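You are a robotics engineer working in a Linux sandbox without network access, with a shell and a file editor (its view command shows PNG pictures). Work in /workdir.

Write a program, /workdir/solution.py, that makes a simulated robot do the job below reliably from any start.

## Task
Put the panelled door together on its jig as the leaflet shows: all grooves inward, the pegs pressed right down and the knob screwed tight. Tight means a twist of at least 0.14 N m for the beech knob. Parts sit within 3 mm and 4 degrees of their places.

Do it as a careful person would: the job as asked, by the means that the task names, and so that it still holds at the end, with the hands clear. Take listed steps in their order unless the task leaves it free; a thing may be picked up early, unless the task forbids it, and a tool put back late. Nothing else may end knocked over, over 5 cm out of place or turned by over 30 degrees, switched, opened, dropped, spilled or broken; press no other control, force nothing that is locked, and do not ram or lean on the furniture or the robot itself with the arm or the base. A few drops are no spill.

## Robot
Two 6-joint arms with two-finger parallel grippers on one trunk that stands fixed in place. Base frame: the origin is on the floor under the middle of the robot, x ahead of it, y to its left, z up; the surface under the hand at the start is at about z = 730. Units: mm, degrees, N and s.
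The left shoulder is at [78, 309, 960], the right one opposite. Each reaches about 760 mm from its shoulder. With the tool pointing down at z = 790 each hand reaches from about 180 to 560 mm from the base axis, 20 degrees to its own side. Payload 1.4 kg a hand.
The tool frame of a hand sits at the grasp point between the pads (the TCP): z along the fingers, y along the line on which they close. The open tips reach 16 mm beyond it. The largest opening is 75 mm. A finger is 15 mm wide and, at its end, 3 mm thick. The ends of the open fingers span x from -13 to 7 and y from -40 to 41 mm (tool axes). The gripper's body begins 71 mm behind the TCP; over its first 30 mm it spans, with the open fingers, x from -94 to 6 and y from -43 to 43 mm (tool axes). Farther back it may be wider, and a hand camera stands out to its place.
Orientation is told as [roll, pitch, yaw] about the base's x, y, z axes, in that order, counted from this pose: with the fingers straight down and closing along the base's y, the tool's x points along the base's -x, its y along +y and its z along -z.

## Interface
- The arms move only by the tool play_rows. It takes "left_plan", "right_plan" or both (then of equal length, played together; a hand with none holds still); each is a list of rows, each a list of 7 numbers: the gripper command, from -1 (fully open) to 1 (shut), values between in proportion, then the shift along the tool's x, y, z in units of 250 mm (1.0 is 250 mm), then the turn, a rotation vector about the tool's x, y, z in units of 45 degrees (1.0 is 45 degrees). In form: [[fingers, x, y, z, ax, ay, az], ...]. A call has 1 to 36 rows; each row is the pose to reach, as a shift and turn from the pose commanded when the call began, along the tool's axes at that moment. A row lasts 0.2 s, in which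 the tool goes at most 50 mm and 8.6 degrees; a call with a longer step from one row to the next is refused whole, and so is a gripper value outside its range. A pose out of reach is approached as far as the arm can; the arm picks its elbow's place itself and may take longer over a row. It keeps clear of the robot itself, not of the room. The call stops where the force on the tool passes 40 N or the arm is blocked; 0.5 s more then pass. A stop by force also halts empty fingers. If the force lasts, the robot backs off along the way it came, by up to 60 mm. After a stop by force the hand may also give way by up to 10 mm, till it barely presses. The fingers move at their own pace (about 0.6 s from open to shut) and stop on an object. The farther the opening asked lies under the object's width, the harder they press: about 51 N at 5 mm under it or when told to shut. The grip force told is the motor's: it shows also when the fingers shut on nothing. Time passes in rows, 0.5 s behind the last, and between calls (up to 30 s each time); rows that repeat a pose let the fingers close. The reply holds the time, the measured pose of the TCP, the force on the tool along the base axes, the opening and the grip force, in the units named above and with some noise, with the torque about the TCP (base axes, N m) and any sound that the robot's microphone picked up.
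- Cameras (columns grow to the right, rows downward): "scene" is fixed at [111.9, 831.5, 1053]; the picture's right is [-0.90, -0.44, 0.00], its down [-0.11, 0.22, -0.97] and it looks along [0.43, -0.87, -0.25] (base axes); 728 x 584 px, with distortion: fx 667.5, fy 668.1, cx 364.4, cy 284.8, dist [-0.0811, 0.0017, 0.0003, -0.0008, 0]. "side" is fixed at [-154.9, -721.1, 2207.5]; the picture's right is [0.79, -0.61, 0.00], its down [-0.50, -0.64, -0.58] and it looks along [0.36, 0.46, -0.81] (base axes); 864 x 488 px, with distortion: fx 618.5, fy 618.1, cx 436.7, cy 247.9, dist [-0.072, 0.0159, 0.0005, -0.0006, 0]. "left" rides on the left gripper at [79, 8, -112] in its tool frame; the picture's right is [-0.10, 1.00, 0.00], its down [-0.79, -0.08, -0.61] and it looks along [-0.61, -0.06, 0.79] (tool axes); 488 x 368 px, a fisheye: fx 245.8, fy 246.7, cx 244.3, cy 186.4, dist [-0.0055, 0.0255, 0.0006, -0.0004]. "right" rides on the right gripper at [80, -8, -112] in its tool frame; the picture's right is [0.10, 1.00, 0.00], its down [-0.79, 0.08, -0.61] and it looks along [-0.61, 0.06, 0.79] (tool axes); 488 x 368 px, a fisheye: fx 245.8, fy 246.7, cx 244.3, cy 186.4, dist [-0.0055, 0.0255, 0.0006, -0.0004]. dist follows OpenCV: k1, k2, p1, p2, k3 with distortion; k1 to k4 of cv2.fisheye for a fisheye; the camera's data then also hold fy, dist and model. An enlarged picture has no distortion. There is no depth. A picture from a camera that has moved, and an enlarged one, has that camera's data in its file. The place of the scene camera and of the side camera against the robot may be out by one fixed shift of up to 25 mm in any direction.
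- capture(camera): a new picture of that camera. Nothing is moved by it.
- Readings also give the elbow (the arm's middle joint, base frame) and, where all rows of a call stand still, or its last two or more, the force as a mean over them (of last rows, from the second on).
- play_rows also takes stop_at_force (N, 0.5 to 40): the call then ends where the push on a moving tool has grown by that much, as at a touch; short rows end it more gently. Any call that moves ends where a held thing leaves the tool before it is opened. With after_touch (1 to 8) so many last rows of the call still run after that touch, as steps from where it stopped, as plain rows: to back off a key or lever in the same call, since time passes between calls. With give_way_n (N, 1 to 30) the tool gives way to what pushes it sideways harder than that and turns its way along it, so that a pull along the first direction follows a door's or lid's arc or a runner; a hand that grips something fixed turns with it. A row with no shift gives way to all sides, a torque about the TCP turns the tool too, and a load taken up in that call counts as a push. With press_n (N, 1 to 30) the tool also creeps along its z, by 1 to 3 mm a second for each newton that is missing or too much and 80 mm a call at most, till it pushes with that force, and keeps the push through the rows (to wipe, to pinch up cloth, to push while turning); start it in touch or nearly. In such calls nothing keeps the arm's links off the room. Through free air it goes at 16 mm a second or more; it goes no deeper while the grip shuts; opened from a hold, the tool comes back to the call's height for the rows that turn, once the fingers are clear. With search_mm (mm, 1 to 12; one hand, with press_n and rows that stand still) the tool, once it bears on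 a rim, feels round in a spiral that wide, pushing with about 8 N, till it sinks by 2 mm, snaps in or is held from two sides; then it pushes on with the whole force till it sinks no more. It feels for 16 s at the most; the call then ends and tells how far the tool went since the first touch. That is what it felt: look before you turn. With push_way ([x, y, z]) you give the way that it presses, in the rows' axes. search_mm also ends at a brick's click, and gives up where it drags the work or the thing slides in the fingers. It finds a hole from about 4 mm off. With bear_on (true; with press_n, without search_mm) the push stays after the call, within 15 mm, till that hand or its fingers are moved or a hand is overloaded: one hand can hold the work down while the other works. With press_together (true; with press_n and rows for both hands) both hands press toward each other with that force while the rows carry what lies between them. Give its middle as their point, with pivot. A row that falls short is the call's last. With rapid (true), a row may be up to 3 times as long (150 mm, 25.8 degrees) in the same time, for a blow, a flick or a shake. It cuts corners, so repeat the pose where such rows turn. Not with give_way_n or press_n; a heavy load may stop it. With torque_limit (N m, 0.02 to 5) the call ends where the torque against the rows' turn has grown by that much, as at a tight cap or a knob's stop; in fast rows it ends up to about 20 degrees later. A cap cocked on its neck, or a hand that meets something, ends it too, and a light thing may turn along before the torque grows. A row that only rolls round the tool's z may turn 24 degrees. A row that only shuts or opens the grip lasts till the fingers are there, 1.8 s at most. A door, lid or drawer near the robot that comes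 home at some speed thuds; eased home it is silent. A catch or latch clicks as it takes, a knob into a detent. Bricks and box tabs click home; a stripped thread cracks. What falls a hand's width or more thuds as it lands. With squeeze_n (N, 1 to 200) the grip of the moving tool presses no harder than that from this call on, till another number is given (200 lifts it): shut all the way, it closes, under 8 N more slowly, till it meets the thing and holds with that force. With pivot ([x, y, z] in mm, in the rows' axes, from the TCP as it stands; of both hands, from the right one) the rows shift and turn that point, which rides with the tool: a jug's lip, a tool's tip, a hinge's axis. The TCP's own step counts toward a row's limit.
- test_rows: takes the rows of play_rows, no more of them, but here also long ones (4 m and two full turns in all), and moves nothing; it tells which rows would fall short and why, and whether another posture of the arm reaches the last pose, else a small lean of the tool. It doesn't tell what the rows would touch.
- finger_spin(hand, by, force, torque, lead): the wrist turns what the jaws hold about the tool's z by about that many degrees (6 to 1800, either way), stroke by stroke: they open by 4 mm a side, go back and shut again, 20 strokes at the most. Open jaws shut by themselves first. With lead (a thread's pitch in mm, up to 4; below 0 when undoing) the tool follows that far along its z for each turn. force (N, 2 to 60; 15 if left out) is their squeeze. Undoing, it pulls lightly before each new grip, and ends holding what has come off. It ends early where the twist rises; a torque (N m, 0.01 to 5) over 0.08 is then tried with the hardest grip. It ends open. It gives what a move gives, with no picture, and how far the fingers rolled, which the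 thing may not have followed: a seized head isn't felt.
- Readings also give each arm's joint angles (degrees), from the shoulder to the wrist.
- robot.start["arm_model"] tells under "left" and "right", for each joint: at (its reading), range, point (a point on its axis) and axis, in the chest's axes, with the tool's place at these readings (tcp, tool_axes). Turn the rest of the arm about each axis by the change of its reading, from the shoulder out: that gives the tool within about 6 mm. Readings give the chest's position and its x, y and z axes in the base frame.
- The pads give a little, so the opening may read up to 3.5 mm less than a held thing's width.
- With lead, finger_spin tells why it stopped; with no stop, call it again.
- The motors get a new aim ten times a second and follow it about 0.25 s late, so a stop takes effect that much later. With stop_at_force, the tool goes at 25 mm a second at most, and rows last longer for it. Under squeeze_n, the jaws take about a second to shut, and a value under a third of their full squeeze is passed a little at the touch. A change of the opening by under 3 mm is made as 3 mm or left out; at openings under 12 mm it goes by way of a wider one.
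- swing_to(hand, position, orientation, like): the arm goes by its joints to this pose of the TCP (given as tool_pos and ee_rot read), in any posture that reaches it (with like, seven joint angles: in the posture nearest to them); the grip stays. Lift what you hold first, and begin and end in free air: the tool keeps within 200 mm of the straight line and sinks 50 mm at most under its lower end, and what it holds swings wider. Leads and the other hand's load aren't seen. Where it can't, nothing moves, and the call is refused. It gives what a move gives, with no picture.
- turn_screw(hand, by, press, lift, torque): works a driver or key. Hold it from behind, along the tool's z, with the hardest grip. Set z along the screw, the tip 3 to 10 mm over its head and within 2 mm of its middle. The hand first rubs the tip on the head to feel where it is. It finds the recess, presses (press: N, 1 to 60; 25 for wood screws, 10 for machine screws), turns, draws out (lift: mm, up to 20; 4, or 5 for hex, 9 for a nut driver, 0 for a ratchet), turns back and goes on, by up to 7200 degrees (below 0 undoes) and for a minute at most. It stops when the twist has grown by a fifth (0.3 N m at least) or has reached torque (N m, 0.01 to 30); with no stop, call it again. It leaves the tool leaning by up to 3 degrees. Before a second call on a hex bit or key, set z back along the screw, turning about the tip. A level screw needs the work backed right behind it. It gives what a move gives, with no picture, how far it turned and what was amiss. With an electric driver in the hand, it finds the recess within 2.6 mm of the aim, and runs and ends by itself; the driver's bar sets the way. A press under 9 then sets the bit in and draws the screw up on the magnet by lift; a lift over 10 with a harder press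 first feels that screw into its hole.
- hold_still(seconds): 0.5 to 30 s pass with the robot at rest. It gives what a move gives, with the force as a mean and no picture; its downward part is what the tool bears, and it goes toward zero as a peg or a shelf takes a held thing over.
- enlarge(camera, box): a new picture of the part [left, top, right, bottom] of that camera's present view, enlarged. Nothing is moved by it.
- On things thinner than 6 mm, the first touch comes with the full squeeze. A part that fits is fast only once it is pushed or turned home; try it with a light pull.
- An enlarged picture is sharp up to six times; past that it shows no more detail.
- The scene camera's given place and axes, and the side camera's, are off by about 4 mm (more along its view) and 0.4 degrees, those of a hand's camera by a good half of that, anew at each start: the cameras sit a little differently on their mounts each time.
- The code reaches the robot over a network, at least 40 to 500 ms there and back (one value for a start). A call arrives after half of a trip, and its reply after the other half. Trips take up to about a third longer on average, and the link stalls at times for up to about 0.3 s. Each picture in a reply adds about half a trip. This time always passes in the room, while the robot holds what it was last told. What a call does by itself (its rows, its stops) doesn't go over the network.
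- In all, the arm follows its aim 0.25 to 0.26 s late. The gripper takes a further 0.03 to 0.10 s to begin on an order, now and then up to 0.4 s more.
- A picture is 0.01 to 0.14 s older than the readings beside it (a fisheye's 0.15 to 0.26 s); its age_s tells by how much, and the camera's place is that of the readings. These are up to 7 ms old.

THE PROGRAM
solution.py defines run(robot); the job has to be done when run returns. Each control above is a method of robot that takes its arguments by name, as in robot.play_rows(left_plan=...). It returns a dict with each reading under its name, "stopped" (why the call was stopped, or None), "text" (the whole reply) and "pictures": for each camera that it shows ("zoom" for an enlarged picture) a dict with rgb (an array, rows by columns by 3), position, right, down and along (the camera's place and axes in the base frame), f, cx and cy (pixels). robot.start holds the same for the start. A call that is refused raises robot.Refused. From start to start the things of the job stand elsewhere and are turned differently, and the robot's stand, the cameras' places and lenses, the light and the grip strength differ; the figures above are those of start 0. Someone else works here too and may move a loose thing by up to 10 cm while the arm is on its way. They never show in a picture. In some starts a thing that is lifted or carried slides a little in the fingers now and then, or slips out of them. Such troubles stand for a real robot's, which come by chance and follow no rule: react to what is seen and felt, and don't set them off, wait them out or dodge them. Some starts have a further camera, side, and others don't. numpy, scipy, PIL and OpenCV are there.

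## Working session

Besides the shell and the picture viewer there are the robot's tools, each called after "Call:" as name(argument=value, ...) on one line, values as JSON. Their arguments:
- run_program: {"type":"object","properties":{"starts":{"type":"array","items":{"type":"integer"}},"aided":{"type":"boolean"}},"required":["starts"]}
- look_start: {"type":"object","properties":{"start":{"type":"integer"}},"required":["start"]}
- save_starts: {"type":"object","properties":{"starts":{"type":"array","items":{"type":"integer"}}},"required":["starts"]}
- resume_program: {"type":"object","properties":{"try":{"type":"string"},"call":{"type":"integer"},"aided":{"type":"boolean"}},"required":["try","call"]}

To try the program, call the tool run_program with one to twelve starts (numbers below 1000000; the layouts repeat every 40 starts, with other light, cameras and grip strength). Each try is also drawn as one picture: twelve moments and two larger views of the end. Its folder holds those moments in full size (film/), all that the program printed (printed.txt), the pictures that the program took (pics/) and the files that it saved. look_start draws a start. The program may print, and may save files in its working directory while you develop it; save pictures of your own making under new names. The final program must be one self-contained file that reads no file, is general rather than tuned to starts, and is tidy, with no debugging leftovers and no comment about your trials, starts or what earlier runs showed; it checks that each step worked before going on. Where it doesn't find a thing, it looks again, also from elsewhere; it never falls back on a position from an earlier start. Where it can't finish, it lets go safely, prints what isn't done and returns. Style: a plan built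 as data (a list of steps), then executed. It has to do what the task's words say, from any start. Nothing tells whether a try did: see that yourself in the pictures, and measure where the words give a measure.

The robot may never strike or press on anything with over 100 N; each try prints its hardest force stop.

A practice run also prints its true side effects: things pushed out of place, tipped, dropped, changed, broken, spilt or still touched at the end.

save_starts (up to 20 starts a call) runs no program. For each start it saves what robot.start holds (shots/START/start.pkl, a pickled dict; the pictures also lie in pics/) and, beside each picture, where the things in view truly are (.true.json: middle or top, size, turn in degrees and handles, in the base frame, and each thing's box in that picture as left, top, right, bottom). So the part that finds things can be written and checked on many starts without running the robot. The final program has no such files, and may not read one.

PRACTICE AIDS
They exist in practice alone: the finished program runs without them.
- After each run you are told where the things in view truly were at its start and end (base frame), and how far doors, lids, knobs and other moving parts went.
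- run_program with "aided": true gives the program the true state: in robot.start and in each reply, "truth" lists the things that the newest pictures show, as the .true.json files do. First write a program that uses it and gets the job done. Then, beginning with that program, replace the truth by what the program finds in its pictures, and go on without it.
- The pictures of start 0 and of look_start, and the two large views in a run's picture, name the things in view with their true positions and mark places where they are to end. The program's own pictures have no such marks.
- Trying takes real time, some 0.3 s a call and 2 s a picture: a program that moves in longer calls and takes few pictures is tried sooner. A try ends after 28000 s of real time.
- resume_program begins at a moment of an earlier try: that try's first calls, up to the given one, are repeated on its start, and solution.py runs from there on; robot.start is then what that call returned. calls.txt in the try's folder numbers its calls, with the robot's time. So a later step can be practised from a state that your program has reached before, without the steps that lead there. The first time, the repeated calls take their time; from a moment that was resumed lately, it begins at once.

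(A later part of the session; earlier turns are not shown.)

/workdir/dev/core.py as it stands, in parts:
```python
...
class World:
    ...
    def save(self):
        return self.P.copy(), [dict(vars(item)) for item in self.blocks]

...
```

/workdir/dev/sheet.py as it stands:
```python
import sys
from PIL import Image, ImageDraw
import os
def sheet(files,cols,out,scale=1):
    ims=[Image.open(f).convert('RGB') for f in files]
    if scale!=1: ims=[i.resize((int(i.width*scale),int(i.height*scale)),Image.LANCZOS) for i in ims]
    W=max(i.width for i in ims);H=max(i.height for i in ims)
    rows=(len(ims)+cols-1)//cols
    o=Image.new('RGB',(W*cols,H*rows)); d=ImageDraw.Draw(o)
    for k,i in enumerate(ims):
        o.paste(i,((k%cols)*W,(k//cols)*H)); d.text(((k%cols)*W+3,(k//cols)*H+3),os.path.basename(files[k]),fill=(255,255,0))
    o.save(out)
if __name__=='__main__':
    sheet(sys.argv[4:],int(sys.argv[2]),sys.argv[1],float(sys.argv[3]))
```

View /workdir/runs/048_start278/film.png

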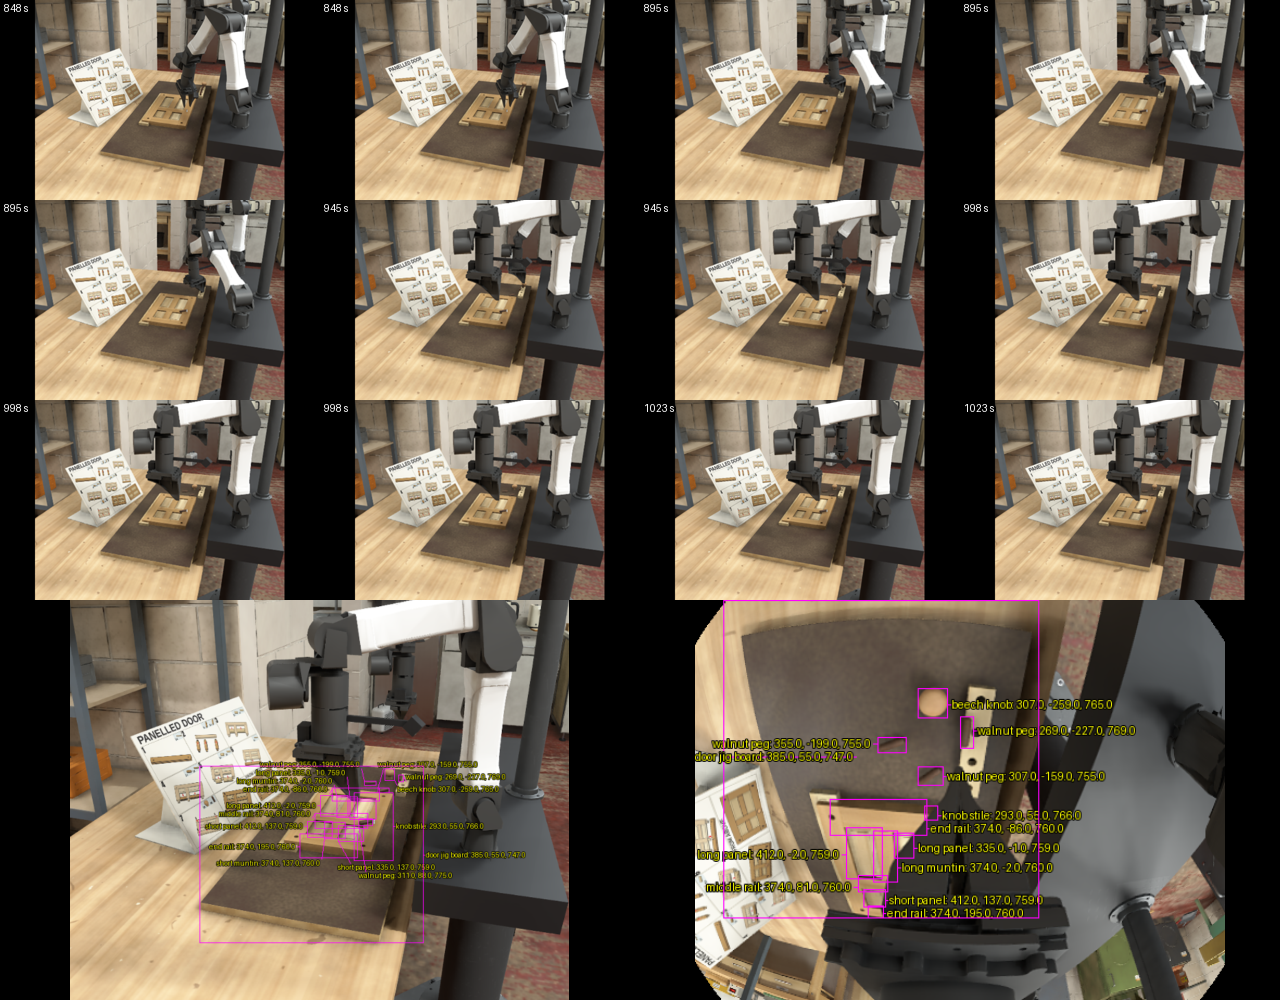

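```bash
cd /workdir; ls runs/048_start278/pics/*.png | tail -9; python3 dev/sheet.py /tmp/s.png 2 1.3 runs/048_start278/pics/{491_right,496_left,499_right,501_right}.png; cat runs/048_start278/trace.txt | cut -c1-200 | grep look | tail -12
```

```text
runs/048_start278/pics/474_right.png
runs/048_start278/pics/478_right.png
runs/048_start278/pics/481_right.png
runs/048_start278/pics/485_right.png
runs/048_start278/pics/489_right.png
runs/048_start278/pics/491_right.png
runs/048_start278/pics/496_left.png
runs/048_start278/pics/499_right.png
runs/048_start278/pics/501_right.png
[413 931s]  look r (-126.3 -280.3 64.4|-0.1 -0.1 15.2) corr [ 0.  -0.6  0.2] p:12/1.00/1.0 L(-127.1 -280.6 27.1|-0.1 -0.3 15.2) [-0.6  0.2 -0.3] 8.5
[417 938s]  look r (-115.4 -223.7 152.0|-0.0 -0.0 89.8) corr [-0.2 -0.1  0.1] p:0/0.00/0.0 F(-110.3 -240.6 0.0|0.0 0.0 32.7) [ 0.1  0.6 -0.2] 0.0
[420 945s]  look r (-127.2 -317.7 63.3|-0.1 0.2 15.2) corr [0.1 0.7 0. ] p:23/0.96/0.9 F(-127.9 -319.2 2.0|0.0 0.0 0.0) [-0.1  0.4 -0.2] 30.0
[424 952s]  look r (-125.2 -318.3 64.6|-0.0 -0.2 15.1) corr [ 0.5 -0.3  0.1] p:11/1.00/1.0 L(-125.4 -318.5 27.8|0.1 -0.5 15.2) [-1.1  0.2  0.3] 8.5
[428 962s]  look r (-42.2 -227.7 151.1|-0.1 0.0 89.6) corr [ 0.  -0.1 -0.2] p:0/0.00/0.0 F(-36.7 -243.8 0.0|0.0 0.0 -24.3) [0.9 0.7 0. ] 0.0
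[431 969s]  look r (-127.3 -372.0 58.2|-0.1 -0.0 1.6) corr [0.4 0.  0.2] k:54/1.00/1.0 F(-127.9 -372.2 0.0|0.0 0.0 1.2) [-0.9 -0.5  0.1] 50.0
[435 977s]  look r (-126.0 -371.8 58.2|0.0 -0.1 1.4) corr [ 0.  -0.2  0. ] k:9/1.00/1.0 L(-126.9 -371.7 28.9|-0.1 -0.3 1.5) [0.1 0.5 0.4] 28.6
[439 987s]  look r (-7.7 -296.7 179.3|-0.2 0.2 89.6) corr [-0.4 -0.1 -0. ] k:0/0.00/0.0 F(-82.1 -301.8 0.0|0.0 0.0 -4.5) [0.1 0.3 0.2] 0.0
[441 992s]  look r (-5.1 -91.3 183.1|0.1 -0.3 89.8) corr [ 0.1 -0.2  0. ] k:0/0.00/0.0 F(-82.1 -301.8 0.0|0.0 0.0 -4.5) [-0.1 -1.  -0.3] 0.0
[445 1005s]  look l (9.3 109.0 178.6|-0.2 -0.2 90.2) corr [-0.1  0.7  0.2] k:0/0.00/0.0 F(-82.1 -301.8 0.0|0.0 0.0 -4.5) [ 0.9 -0.2 -0.2] 0.0
[448 1018s]  look r (-105.6 -100.2 182.8|0.1 -0.1 89.7) corr [ 0.2  0.4 -0.1] k:0/0.00/0.0 F(-82.1 -301.8 0.0|0.0 0.0 -4.5) [-1.1 -1.3 -0.7] 0.0
[450 1023s]  look r (-105.4 -319.0 181.6|0.1 -0.2 90.3) corr [-0.5  0.6  0. ] k:0/0.00/0.0 F(-82.1 -301.8 0.0|0.0 0.0 -4.5) [ 0.1 -0.1  0.8] 0.0
```

View /tmp/s.png

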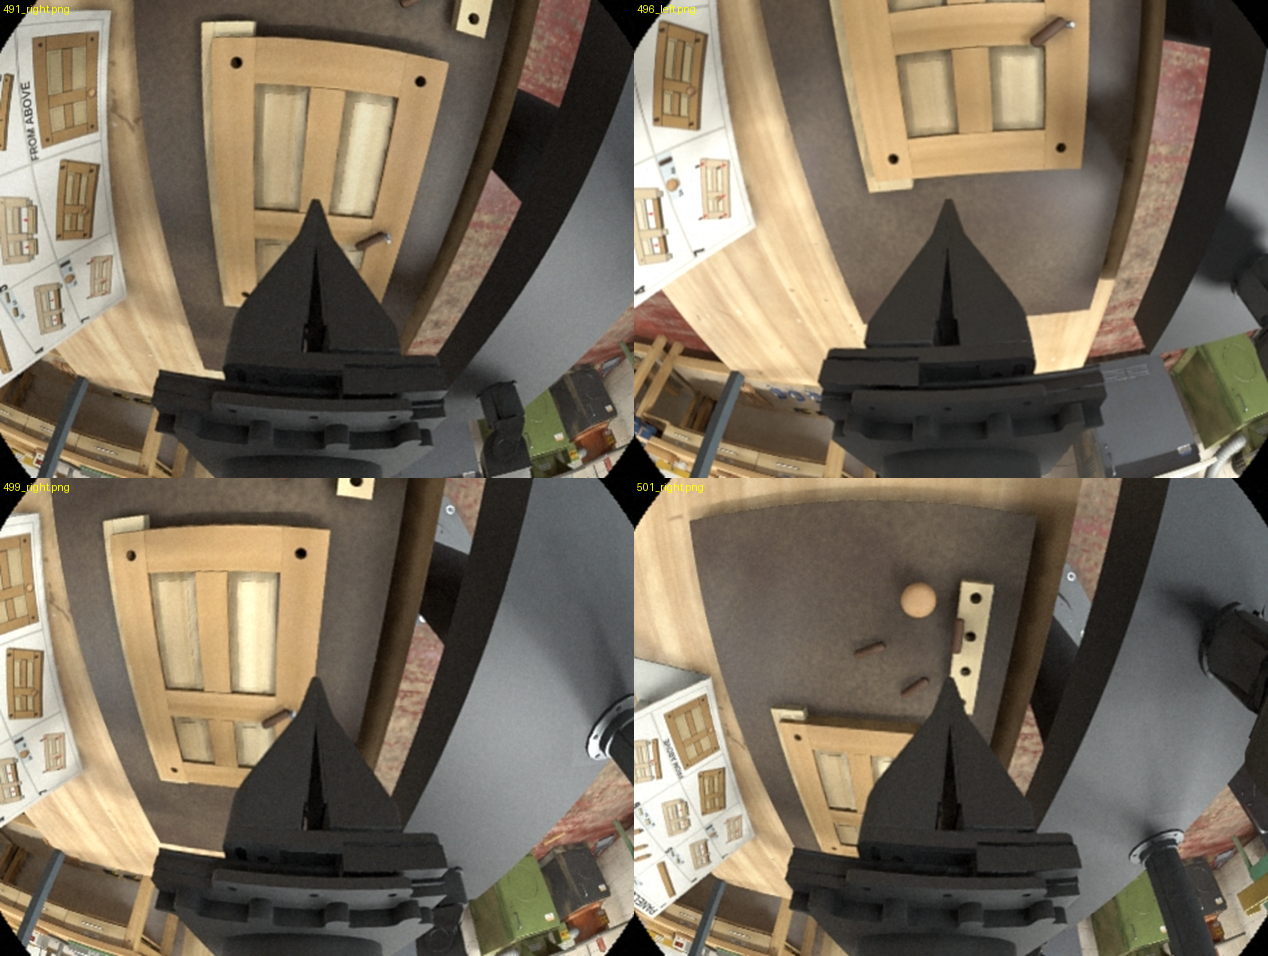

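```bash
cd /workdir; cat > /tmp/c1.py <<'EOF'
import sys,glob,cv2,numpy as np
from PIL import Image
def panel(f,box=None,s=3):
    rgb=np.array(Image.open(f).convert('RGB')).astype(np.float32)
    if box: rgb=rgb[box[1]:box[3],box[0]:box[2]]
    b=cv2.GaussianBlur(rgb,(0,0),0.8)+8
    rg=np.log(b[...,0]/b[...,1]);rb=np.log(b[...,0]/b[...,2])
    def g(x,lo,hi): return np.dstack([((x-lo)/(hi-lo)).clip(0,1)*255]*3)
    m=np.median(rg);n=np.median(rb)
    o=np.hstack([(rgb*1.8).clip(0,255),g(rg,m-.1,m+.25),g(rb,n-.15,n+.35)]).astype(np.uint8)
    return cv2.resize(o,None,fx=s,fy=s,interpolation=cv2.INTER_CUBIC)
if __name__=='__main__':
    Image.fromarray(np.vstack([panel('runs/048_start278/pics/501_right.png',(150,70,290,180)),panel('runs/048_start278/pics/485_right.png',(150,70,290,180)) ,panel('runs/048_start278/pics/470_right.png',(180,70,320,180))])).save('/tmp/s.png')
EOF
python3 /tmp/c1.py
```

```text
(no output)
```

View /tmp/s.png

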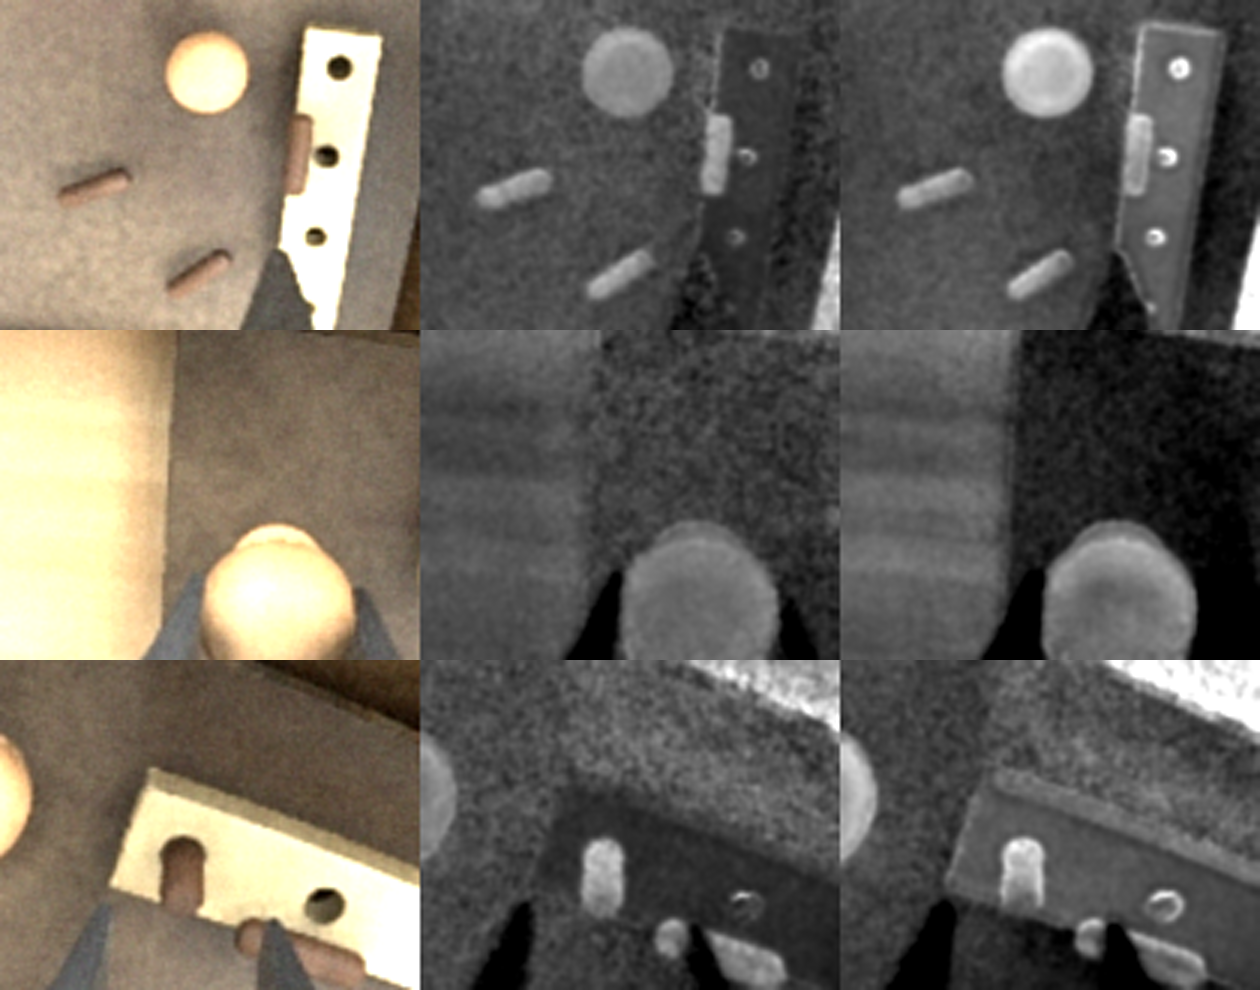

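```bash
cd /workdir; cat > /tmp/c2.py <<'EOF'
import sys,glob,cv2,numpy as np,re,os
from PIL import Image
rows=[]
def chan(rgb):
    b=cv2.GaussianBlur(rgb.astype(np.float32),(0,0),0.8)+8
    return np.log(b[...,0]/b[...,1])-0.08*np.log(b[...,1].clip(50))
fs=['runs/048_start278/pics/496_left.png']
boxes=[(240,0,380,90)]
for s in (224,253,244,255,257,262,266,272,276):
    run=f'runs/046_start{s}'
    p=sorted(glob.glob(run+'/pics/*.png'),key=lambda f:int(os.path.basename(f).split('_')[0]))
    p=[f for f in p if 'zoom' not in f and ('left' in f or 'right' in f)]
    z=[int(os.path.basename(f).split('_')[0]) for f in sorted(glob.glob(run+'/pics/*zoom.png'),key=lambda f:int(os.path.basename(f).split('_')[0]))]
    z=[a for a in z if a>380]
    k=max(i for i,f in enumerate(p) if int(os.path.basename(f).split('_')[0])<z[0])
    fs.append(p[k-2]);boxes.append((175,90,315,180))
for f,b in zip(fs,boxes):
    rgb=np.array(Image.open(f).convert('RGB'))[b[1]:b[3],b[0]:b[2]];c=chan(rgb);m=np.median(c)
    rows.append(cv2.resize(np.hstack([rgb,np.dstack([((c-m+.1)/.35).clip(0,1)*255]*3).astype(np.uint8)]),None,fx=2.2,fy=2.2,interpolation=cv2.INTER_CUBIC))
Image.fromarray(np.vstack([np.hstack(rows[i:i+2]) for i in range(0,10,2)])).save('/tmp/s.png')
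EOF
python3 /tmp/c2.py
```

```text
(no output)
```

View /tmp/s.png

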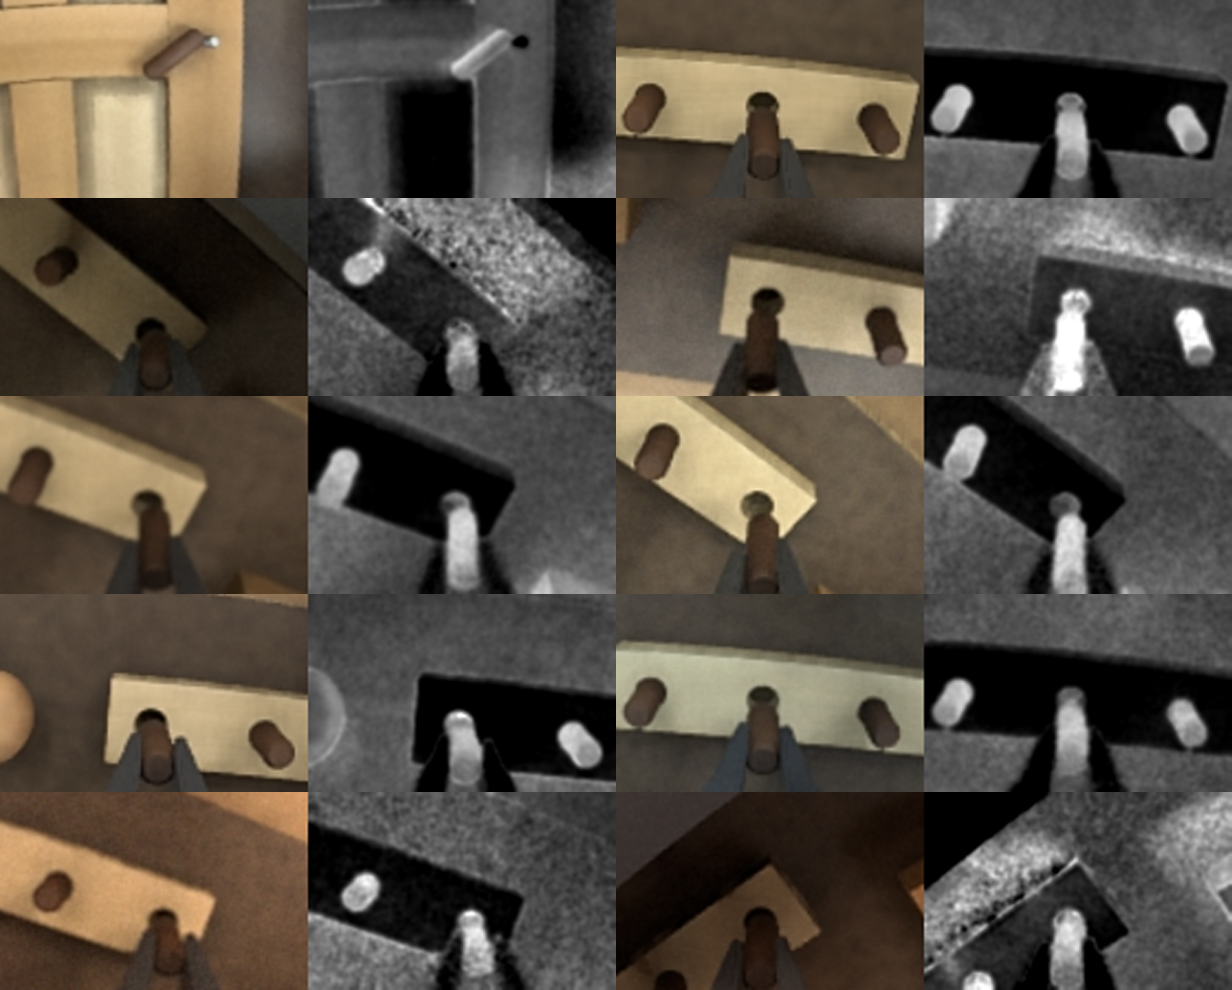

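```bash
cd /workdir; cat dev/src/1_geometry.py | sed -n 1,143p; head -8 runs/048_start278/trace.txt | cut -c1-180; head -8 runs/047_start278/trace.txt | cut -c1-180; cat /tmp/t9.py; cat /tmp/lg2.py
```

```text
"""Assemble the panelled door on its jig.

All places are told in the frame of the jig board: origin in the middle of its top, x toward the
fence, z up; units are mm, degrees and N. The hand cameras fit models of the parts to the edges in
their pictures. One Kalman filter keeps the parts' poses and the arms' errors together, so every
look also calibrates the arm that took it. PLAN, at the end, lists the leaflet's steps.
"""
import contextlib
import itertools
import math

import cv2
import numpy as np
from scipy.optimize import linprog

# ------------------------------------------------------------------ geometry and kinematics

RAD = math.pi / 180
TOOL_DOWN = np.diag([-1.0, 1.0, -1.0, 1.0])
JOINT_LIMITS = np.array([[-148, 173], [-88, 118], [2, 175], [-88, 88], [2, 178], [-118, 118]], float)
JOINT_HOME = np.array([0, 0, 90, 90, 90, 0], float)


def pose(place=(0, 0, 0), turn=(0, 0, 0)):
    """The 4 x 4 pose with this place and rotation vector."""
    T = np.eye(4)
    T[:3, :3] = cv2.Rodrigues(np.asarray(turn, float) * RAD)[0]
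    T[:3, 3] = place
    return T


def flat(x, y, yaw=0.0, z=0.0):
    return pose((x, y, z), (0, 0, yaw))


def inv(T):
    out = np.eye(4)
    out[:3, :3] = T[:3, :3].T
    out[:3, 3] = -T[:3, :3].T @ T[:3, 3]
    return out


def apply(T, points):
    return np.asarray(points, float) @ T[:3, :3].T + T[:3, 3]


def moved(T, x=0.0, y=0.0, z=0.0):
    out = T.copy()
    out[:3, 3] += (x, y, z)
    return out


def turn_of(T):
    return cv2.Rodrigues(np.ascontiguousarray(T[:3, :3]))[0].ravel() / RAD


def yaw_of(T):
    return math.atan2(T[1, 0] - T[0, 1], T[0, 0] + T[1, 1]) / RAD


def tilt_of(T):
    return math.acos(np.clip(T[2, 2], -1, 1)) / RAD


def wrap(angle, period=360.0):
    return (angle + period / 2) % period - period / 2


def unit(v):
    return v / (np.linalg.norm(v, axis=-1, keepdims=True) + 1e-12)


def blend(A, B, count):
    """Poses on the straight way from A (left out) to B."""
    turn = turn_of(inv(A) @ B)
    out = []
    for s in np.arange(1, count + 1) / count:
        T = A @ pose(turn=turn * s)
        T[:3, 3] = A[:3, 3] + s * (B[:3, 3] - A[:3, 3])
        out.append(T)
    return out


def adjoint(T):
    """Maps a small motion of frame T in its own axes (mm, degrees) to a twist about the origin."""
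    R = T[:3, :3]
    out = np.zeros((6, 6))
    out[:3, :3] = R
    out[:3, 3:] = np.cross(T[:3, 3], R.T).T * RAD
    out[3:, 3:] = R * RAD
    return out


def from_reading(place, angles):
    roll, pitch, yaw = angles
    return flat(place[0], place[1], yaw, place[2]) @ pose(turn=(0, pitch, 0)) @ pose(turn=(roll, 0, 0)) @ TOOL_DOWN


def to_reading(T):
    R = T @ TOOL_DOWN
    angles = math.atan2(R[2, 1], R[2, 2]), -math.asin(R[2, 0]), math.atan2(R[1, 0], R[0, 0])
    return T[:3, 3].tolist(), [a / RAD for a in angles]


def chain(side, q):
    """Tool pose, joint points and joint axes of an arm (side 1 is the left one) in the base frame."""
    points = np.array([[60, 0, 960], [80, 0, 960], [80, 0, 1224], [325, 0, 1284], [325, 0, 1210], [325, 0, 1210]], float)
    axes = np.array([[0, 0, -side], [0, 1, 0], [0, 1, 0], [0, 1, 0], [side, 0, 0], [0, 0, side]], float)
    T = pose((0, 300 * side, 0))
    for i in range(6):
        step = pose(turn=axes[i] * (q[i] - JOINT_HOME[i]))
        step[:3, 3] = points[i] - step[:3, :3] @ points[i]
        points[i], axes[i] = apply(T, points[i]), T[:3, :3] @ axes[i]
        T = T @ step
    return T @ moved(TOOL_DOWN, 281, 0, 1043.7), points, axes


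def forward(side, q):
    return chain(side, q)[0]


def inverse(side, T):
    """Joint angles for a tool pose in the base frame, or None beyond the arm's length."""
    x, z = T[:3, 0], T[:3, 2]
    wrist = T[:3, 3] - 166.3 * z - 44 * x - (60, 300 * side, 960)
    swing = math.atan2(wrist[1], wrist[0])
    out = np.array([math.cos(swing), math.sin(swing), 0])
    across = np.array([-out[1], out[0], 0])
    lean, pitch = math.asin(max(-1, min(1, z @ across))), math.atan2(-(z @ out), -z[2])
    r, h = math.hypot(wrist[0], wrist[1]) + 74 * math.sin(pitch) - 20, wrist[2] + 74 * math.cos(pitch)
    upper, fore = 264, math.hypot(245, 60)
    cosine = (r * r + h * h - upper ** 2 - fore ** 2) / (2 * upper * fore)
    if abs(cosine) > 1:
        return None
    bend = math.acos(cosine)
    shoulder = math.atan2(r, h) - math.atan2(fore * math.sin(bend), upper + fore * math.cos(bend))
    elbow = bend + math.atan2(60, 245)
    x0 = -out * math.cos(pitch) + (0, 0, math.sin(pitch))
    y0 = (across - z * math.sin(lean)) / math.cos(lean)
    roll = math.atan2(x @ y0, x @ x0)
    return np.array([-side * swing, shoulder, elbow, pitch - shoulder - elbow + math.pi,
                     math.pi / 2 + side * lean, -side * roll]) / RAD

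[378 0s] > pick peg left off0 tilt0
[381 856s]  look l (-125.2 -202.9 66.6|-0.1 -0.2 45.4) corr [ 1.6  1.5 -0.2] p:22/1.00/1.0 F(-128.0 -205.0 2.0|0.0 0.0 0.0) [-0.8  0.4 -0.4] 30.5
[385 866s] < pick True
[386 866s]  look l (-127.7 -204.0 60.1|0.2 0.2 45.0) corr [-0.5  0.4 -0.8] p:9/1.00/1.0 L(-127.5 -203.8 24.3|0.7 -0.4 45.1) [ 0.5 -1.4 -0.6] 8.4
[387 870s] dropped peg row 12 of 22 hand (-77.4 68.5 72.8|0.5 0.1 -14.6)
[390 876s]  look l (-98.5 -10.0 147.6|0.2 0.3 -89.7) corr [ 0.4  0.3 -0.4] p:0/0.00/0.0 F(-88.8 5.7 0.0|0.0 0.0 -14.5) [ 0.5 -0.4 -0.5] 0.0
[390 876s] > pick peg left off0 tilt8
[393 885s]  look l (-123.9 -241.8 65.1|-5.9 5.3 45.2) corr [ 1.2  1.1 -0.7] p:29/1.00/1.0 F(-128.0 -243.1 2.0|0.0 0.0 0.0) [ 0.4 -0.9 -0.3] 30.0
[378 0s] > pick peg left off0 tilt0
[381 856s]  look l (-124.5 -202.6 68.5|-0.3 -0.0 45.1) corr [ 1.7  1.5 -0.2] p:24/1.00/1.0 F(-128.0 -205.0 2.0|0.0 0.0 0.0) [-1.   0.6 -0.1] 30.5
[386 869s]   !! play_rows stopped in row 5 (left hand): the held thing left the tool None
import sys,time;sys.path.insert(0,'/workdir/dev')
from core import *
import pickle,dbg
np.set_printoptions(precision=1,suppress=True,linewidth=170)
class R: start=pickle.load(open(f'/workdir/shots/0/start.pkl','rb'))
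def make(bx,by):
    job=Job(R);W=job.world;W.base.T=inv(flat(bx,by,0,750))
    W.things=W.things[:3]
    for k,x,y,yaw in dbg.LAYOUT:
        if k!="hinge stile": W.add_thing(k,flat(x,y,yaw),1)
    for x,y in PEG_RACK: W.add_thing('peg',flat(x,y,0,2),1)
    return job
S=[('middle rail',[flat(-43,26),flat(-11,26)],flat(-12,26)),('end rail',[flat(-43,-140),flat(-11,-140)],flat(-12,-140)),('end rail',[flat(-43,140,180),flat(-11,140,180)],flat(-12,140,180))]
for k,x0,x1,x2 in (('panel',-105,10,26.5),('muntin',-92,-27,-12),('panel',-105,-67,-50.5)):
    S+=[(f'{n} {k}',[flat(x0,y,90),flat(x1,y,90)],flat(x2,y,90)) for n,y in (('short',82),('long',-56))]
S+=[('knob stile',[flat(-124,0,90),flat(-93,0,90)],flat(-93,0,90))]
S+=[('peg',[flat(x,y,0,22),flat(x,y,0,5)],flat(x,y,0,0)) for x,y in ((-90,138),(66,138),(-90,-138),(66,-138))]
S+=[('knob',[flat(-93,26,0,34),flat(-93,26,0,20)],flat(-93,26,0,20))]
if __name__=='__main__':
  for a in sys.argv[1:]:
    bx,by=map(int,a.split(','));job=make(bx,by);print('==',bx,by)
    for kind,st,goal in S:
        t0=time.time();out=''
        c=[t for t in job.world.things if t.kind==kind and t.goal is None]
        plans=[plan_grasp(job.arms,t,st) for t in c];i=int(np.argmin([p[0] for p in plans]));p=plans[i];t=c[i]
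        for n in range(3):
            if p[1] is None: out+=' NONE';break
            g=p[1];pc=g.pick_cost(g.arm.obstacles(t));out+=f' [{p[0]:.1f} {g.arm.name[0]} yaw{yaw_of(g.tool(pc[1])@TOOL_DOWN):.0f} off{g.offset:.0f} tilt{g.tilt} lean{pc[2]:.0f}]'
            if p[2] is None: break
            t.T=p[2];out+=f' via {t.T[:2,3]}{yaw_of(t.T):.0f}';p=plan_grasp(job.arms,t,st)
        t.T=t.goal=goal;print(f'{kind:12s} {time.time()-t0:.1f}s',out)
import pickle,sys
for n,k,kw,r in pickle.load(open(f'/workdir/runs/{sys.argv[1]}/log.pkl','rb')):
    if int(sys.argv[2])<=n<=int(sys.argv[3]) and 'time' in r and k not in('capture','enlarge'):
        a=kw.get('hand') or ('left' if 'left_plan' in kw else 'right')
        print(n,k[:5],a[0],len(kw.get(a+'_plan',[])),r[a+'_tool_pos'],r[a+'_ee_rot'],r[a+'_ft_force'],r[a+'_moment'],r[a+'_finger_gap'],r[a+'_gripper_force'],kw.get('squeeze_n',''),r.get('heard',''),(r.get('stopped') or '')[:22])
```

```bash
cd /workdir; mkdir -p dev/bak/j && cp dev/src/*.py dev/bak/j/; cat dev/ed.py; cat dev/replay.py; cat dev/dbg.py | head -40
```

```text
def sub(f,*pairs):
    p='/workdir/dev/src/'+f;import glob;p=glob.glob(p+'*')[0];s=open(p).read()
    for a,b in zip(pairs[::2],pairs[1::2]):
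        assert s.count(a)==1,(s.count(a),a)
        s=s.replace(a,b)
    open(p,'w').write(s)
def between(f,a,b,new):
    import glob;p=glob.glob('/workdir/dev/src/'+f+'*')[0];s=open(p).read();assert s.count(a)==1,(s.count(a),a);i=s.index(a);j=s.index(b,i+len(a)) if b else len(s);open(p,'w').write(s[:i]+new+s[j:])
"""Offline: views and readings of a logged run."""
import glob,os,json,pickle
from harness import *
from PIL import Image
def looks(run):
    """{call number of the capture: (arm name, last reply, [views])}"""
    log=pickle.load(open(f'/workdir/runs/{run}/log.pkl','rb'))
    fs=sorted([f for f in glob.glob(f'/workdir/runs/{run}/pics/*.json') if not os.path.basename(f).startswith('000') and not f.endswith('true.json')],key=lambda f:int(os.path.basename(f).split('_')[0]))
    caps=[];last=None
    for n,k,kw,r in log:
        if 'left_tool_pos' in r: last=r
        if k in('capture','enlarge'): caps.append((n,k,kw['camera'],last))
    out={}
    for f,(n,k,a,r) in zip(fs[len(fs)-len(caps):],caps):
        if k=='capture': cur=out[n]=(a,r,[f])
        else: cur[2].append(f)
    return out
def view(f):
    j=json.load(open(f));j['rgb']=np.array(Image.open(f[:-5]+'.png').convert('RGB'));return View(j)
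def at(job,L,n):
    a,r,fs=L[n];arm=job.arms[a=='right'];arm.note(r);arm.views=[view(f) for f in fs];return arm
import numpy as np, cv2
from PIL import Image
import core
def overlay(world,arm,views,k=1.5):
    out=[]
    for v in views:
        im=cv2.resize(v.rgb,None,fx=k,fy=k,interpolation=cv2.INTER_CUBIC)
        for e in world.edges:
            if e.view is not v: continue
            px,J,pm=e.linearise();r=(px*e.normals).sum(1)-e.found
            for p,a,s,m in zip(px,r,e.strength,pm):
                q=np.round((p+.5)*k-.5).astype(int);ok=abs(a)<.4+.4*m and s>.5*v.contrast
                im[max(q[1],0):q[1]+2,max(q[0],0):q[0]+2]=(0,255,0) if ok else (255,0,0)
        out.append(im)
    H=max(i.shape[0] for i in out)
    return np.hstack([np.pad(i,((0,H-i.shape[0]),(0,0),(0,0))) for i in out])
def save(im,f): Image.fromarray(im).save(f)
LAYOUT=[('hinge stile',69,0,90),('knob stile',147,0,90),('end rail',62,222,0),('end rail',62,362,0),('middle rail',62,292,0),('long muntin',-76,290,90),('short muntin',-138,270,90),('long panel',128,-285,90),('long panel',41,-285,90),('short panel',-48,-232,90),('short panel',-48,-349,90),('knob',-128,-372,0)]
import json,glob,os
def pic(f):
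    p=json.load(open(f[:-4]+'.json'));p['rgb']=np.array(Image.open(f).convert('RGB'));return p
def looks(run):
    out=[]
    for f in sorted(glob.glob(f'/workdir/runs/{run}/pics/*.png'),key=lambda f:int(os.path.basename(f).split('_')[0])):
        n,c=os.path.basename(f)[:-4].split('_')[:2]
        if int(n)==0: continue
        if c=='zoom': out[-1][2].append(f)
        else: out.append((int(n),c,[f]))
    return out
```

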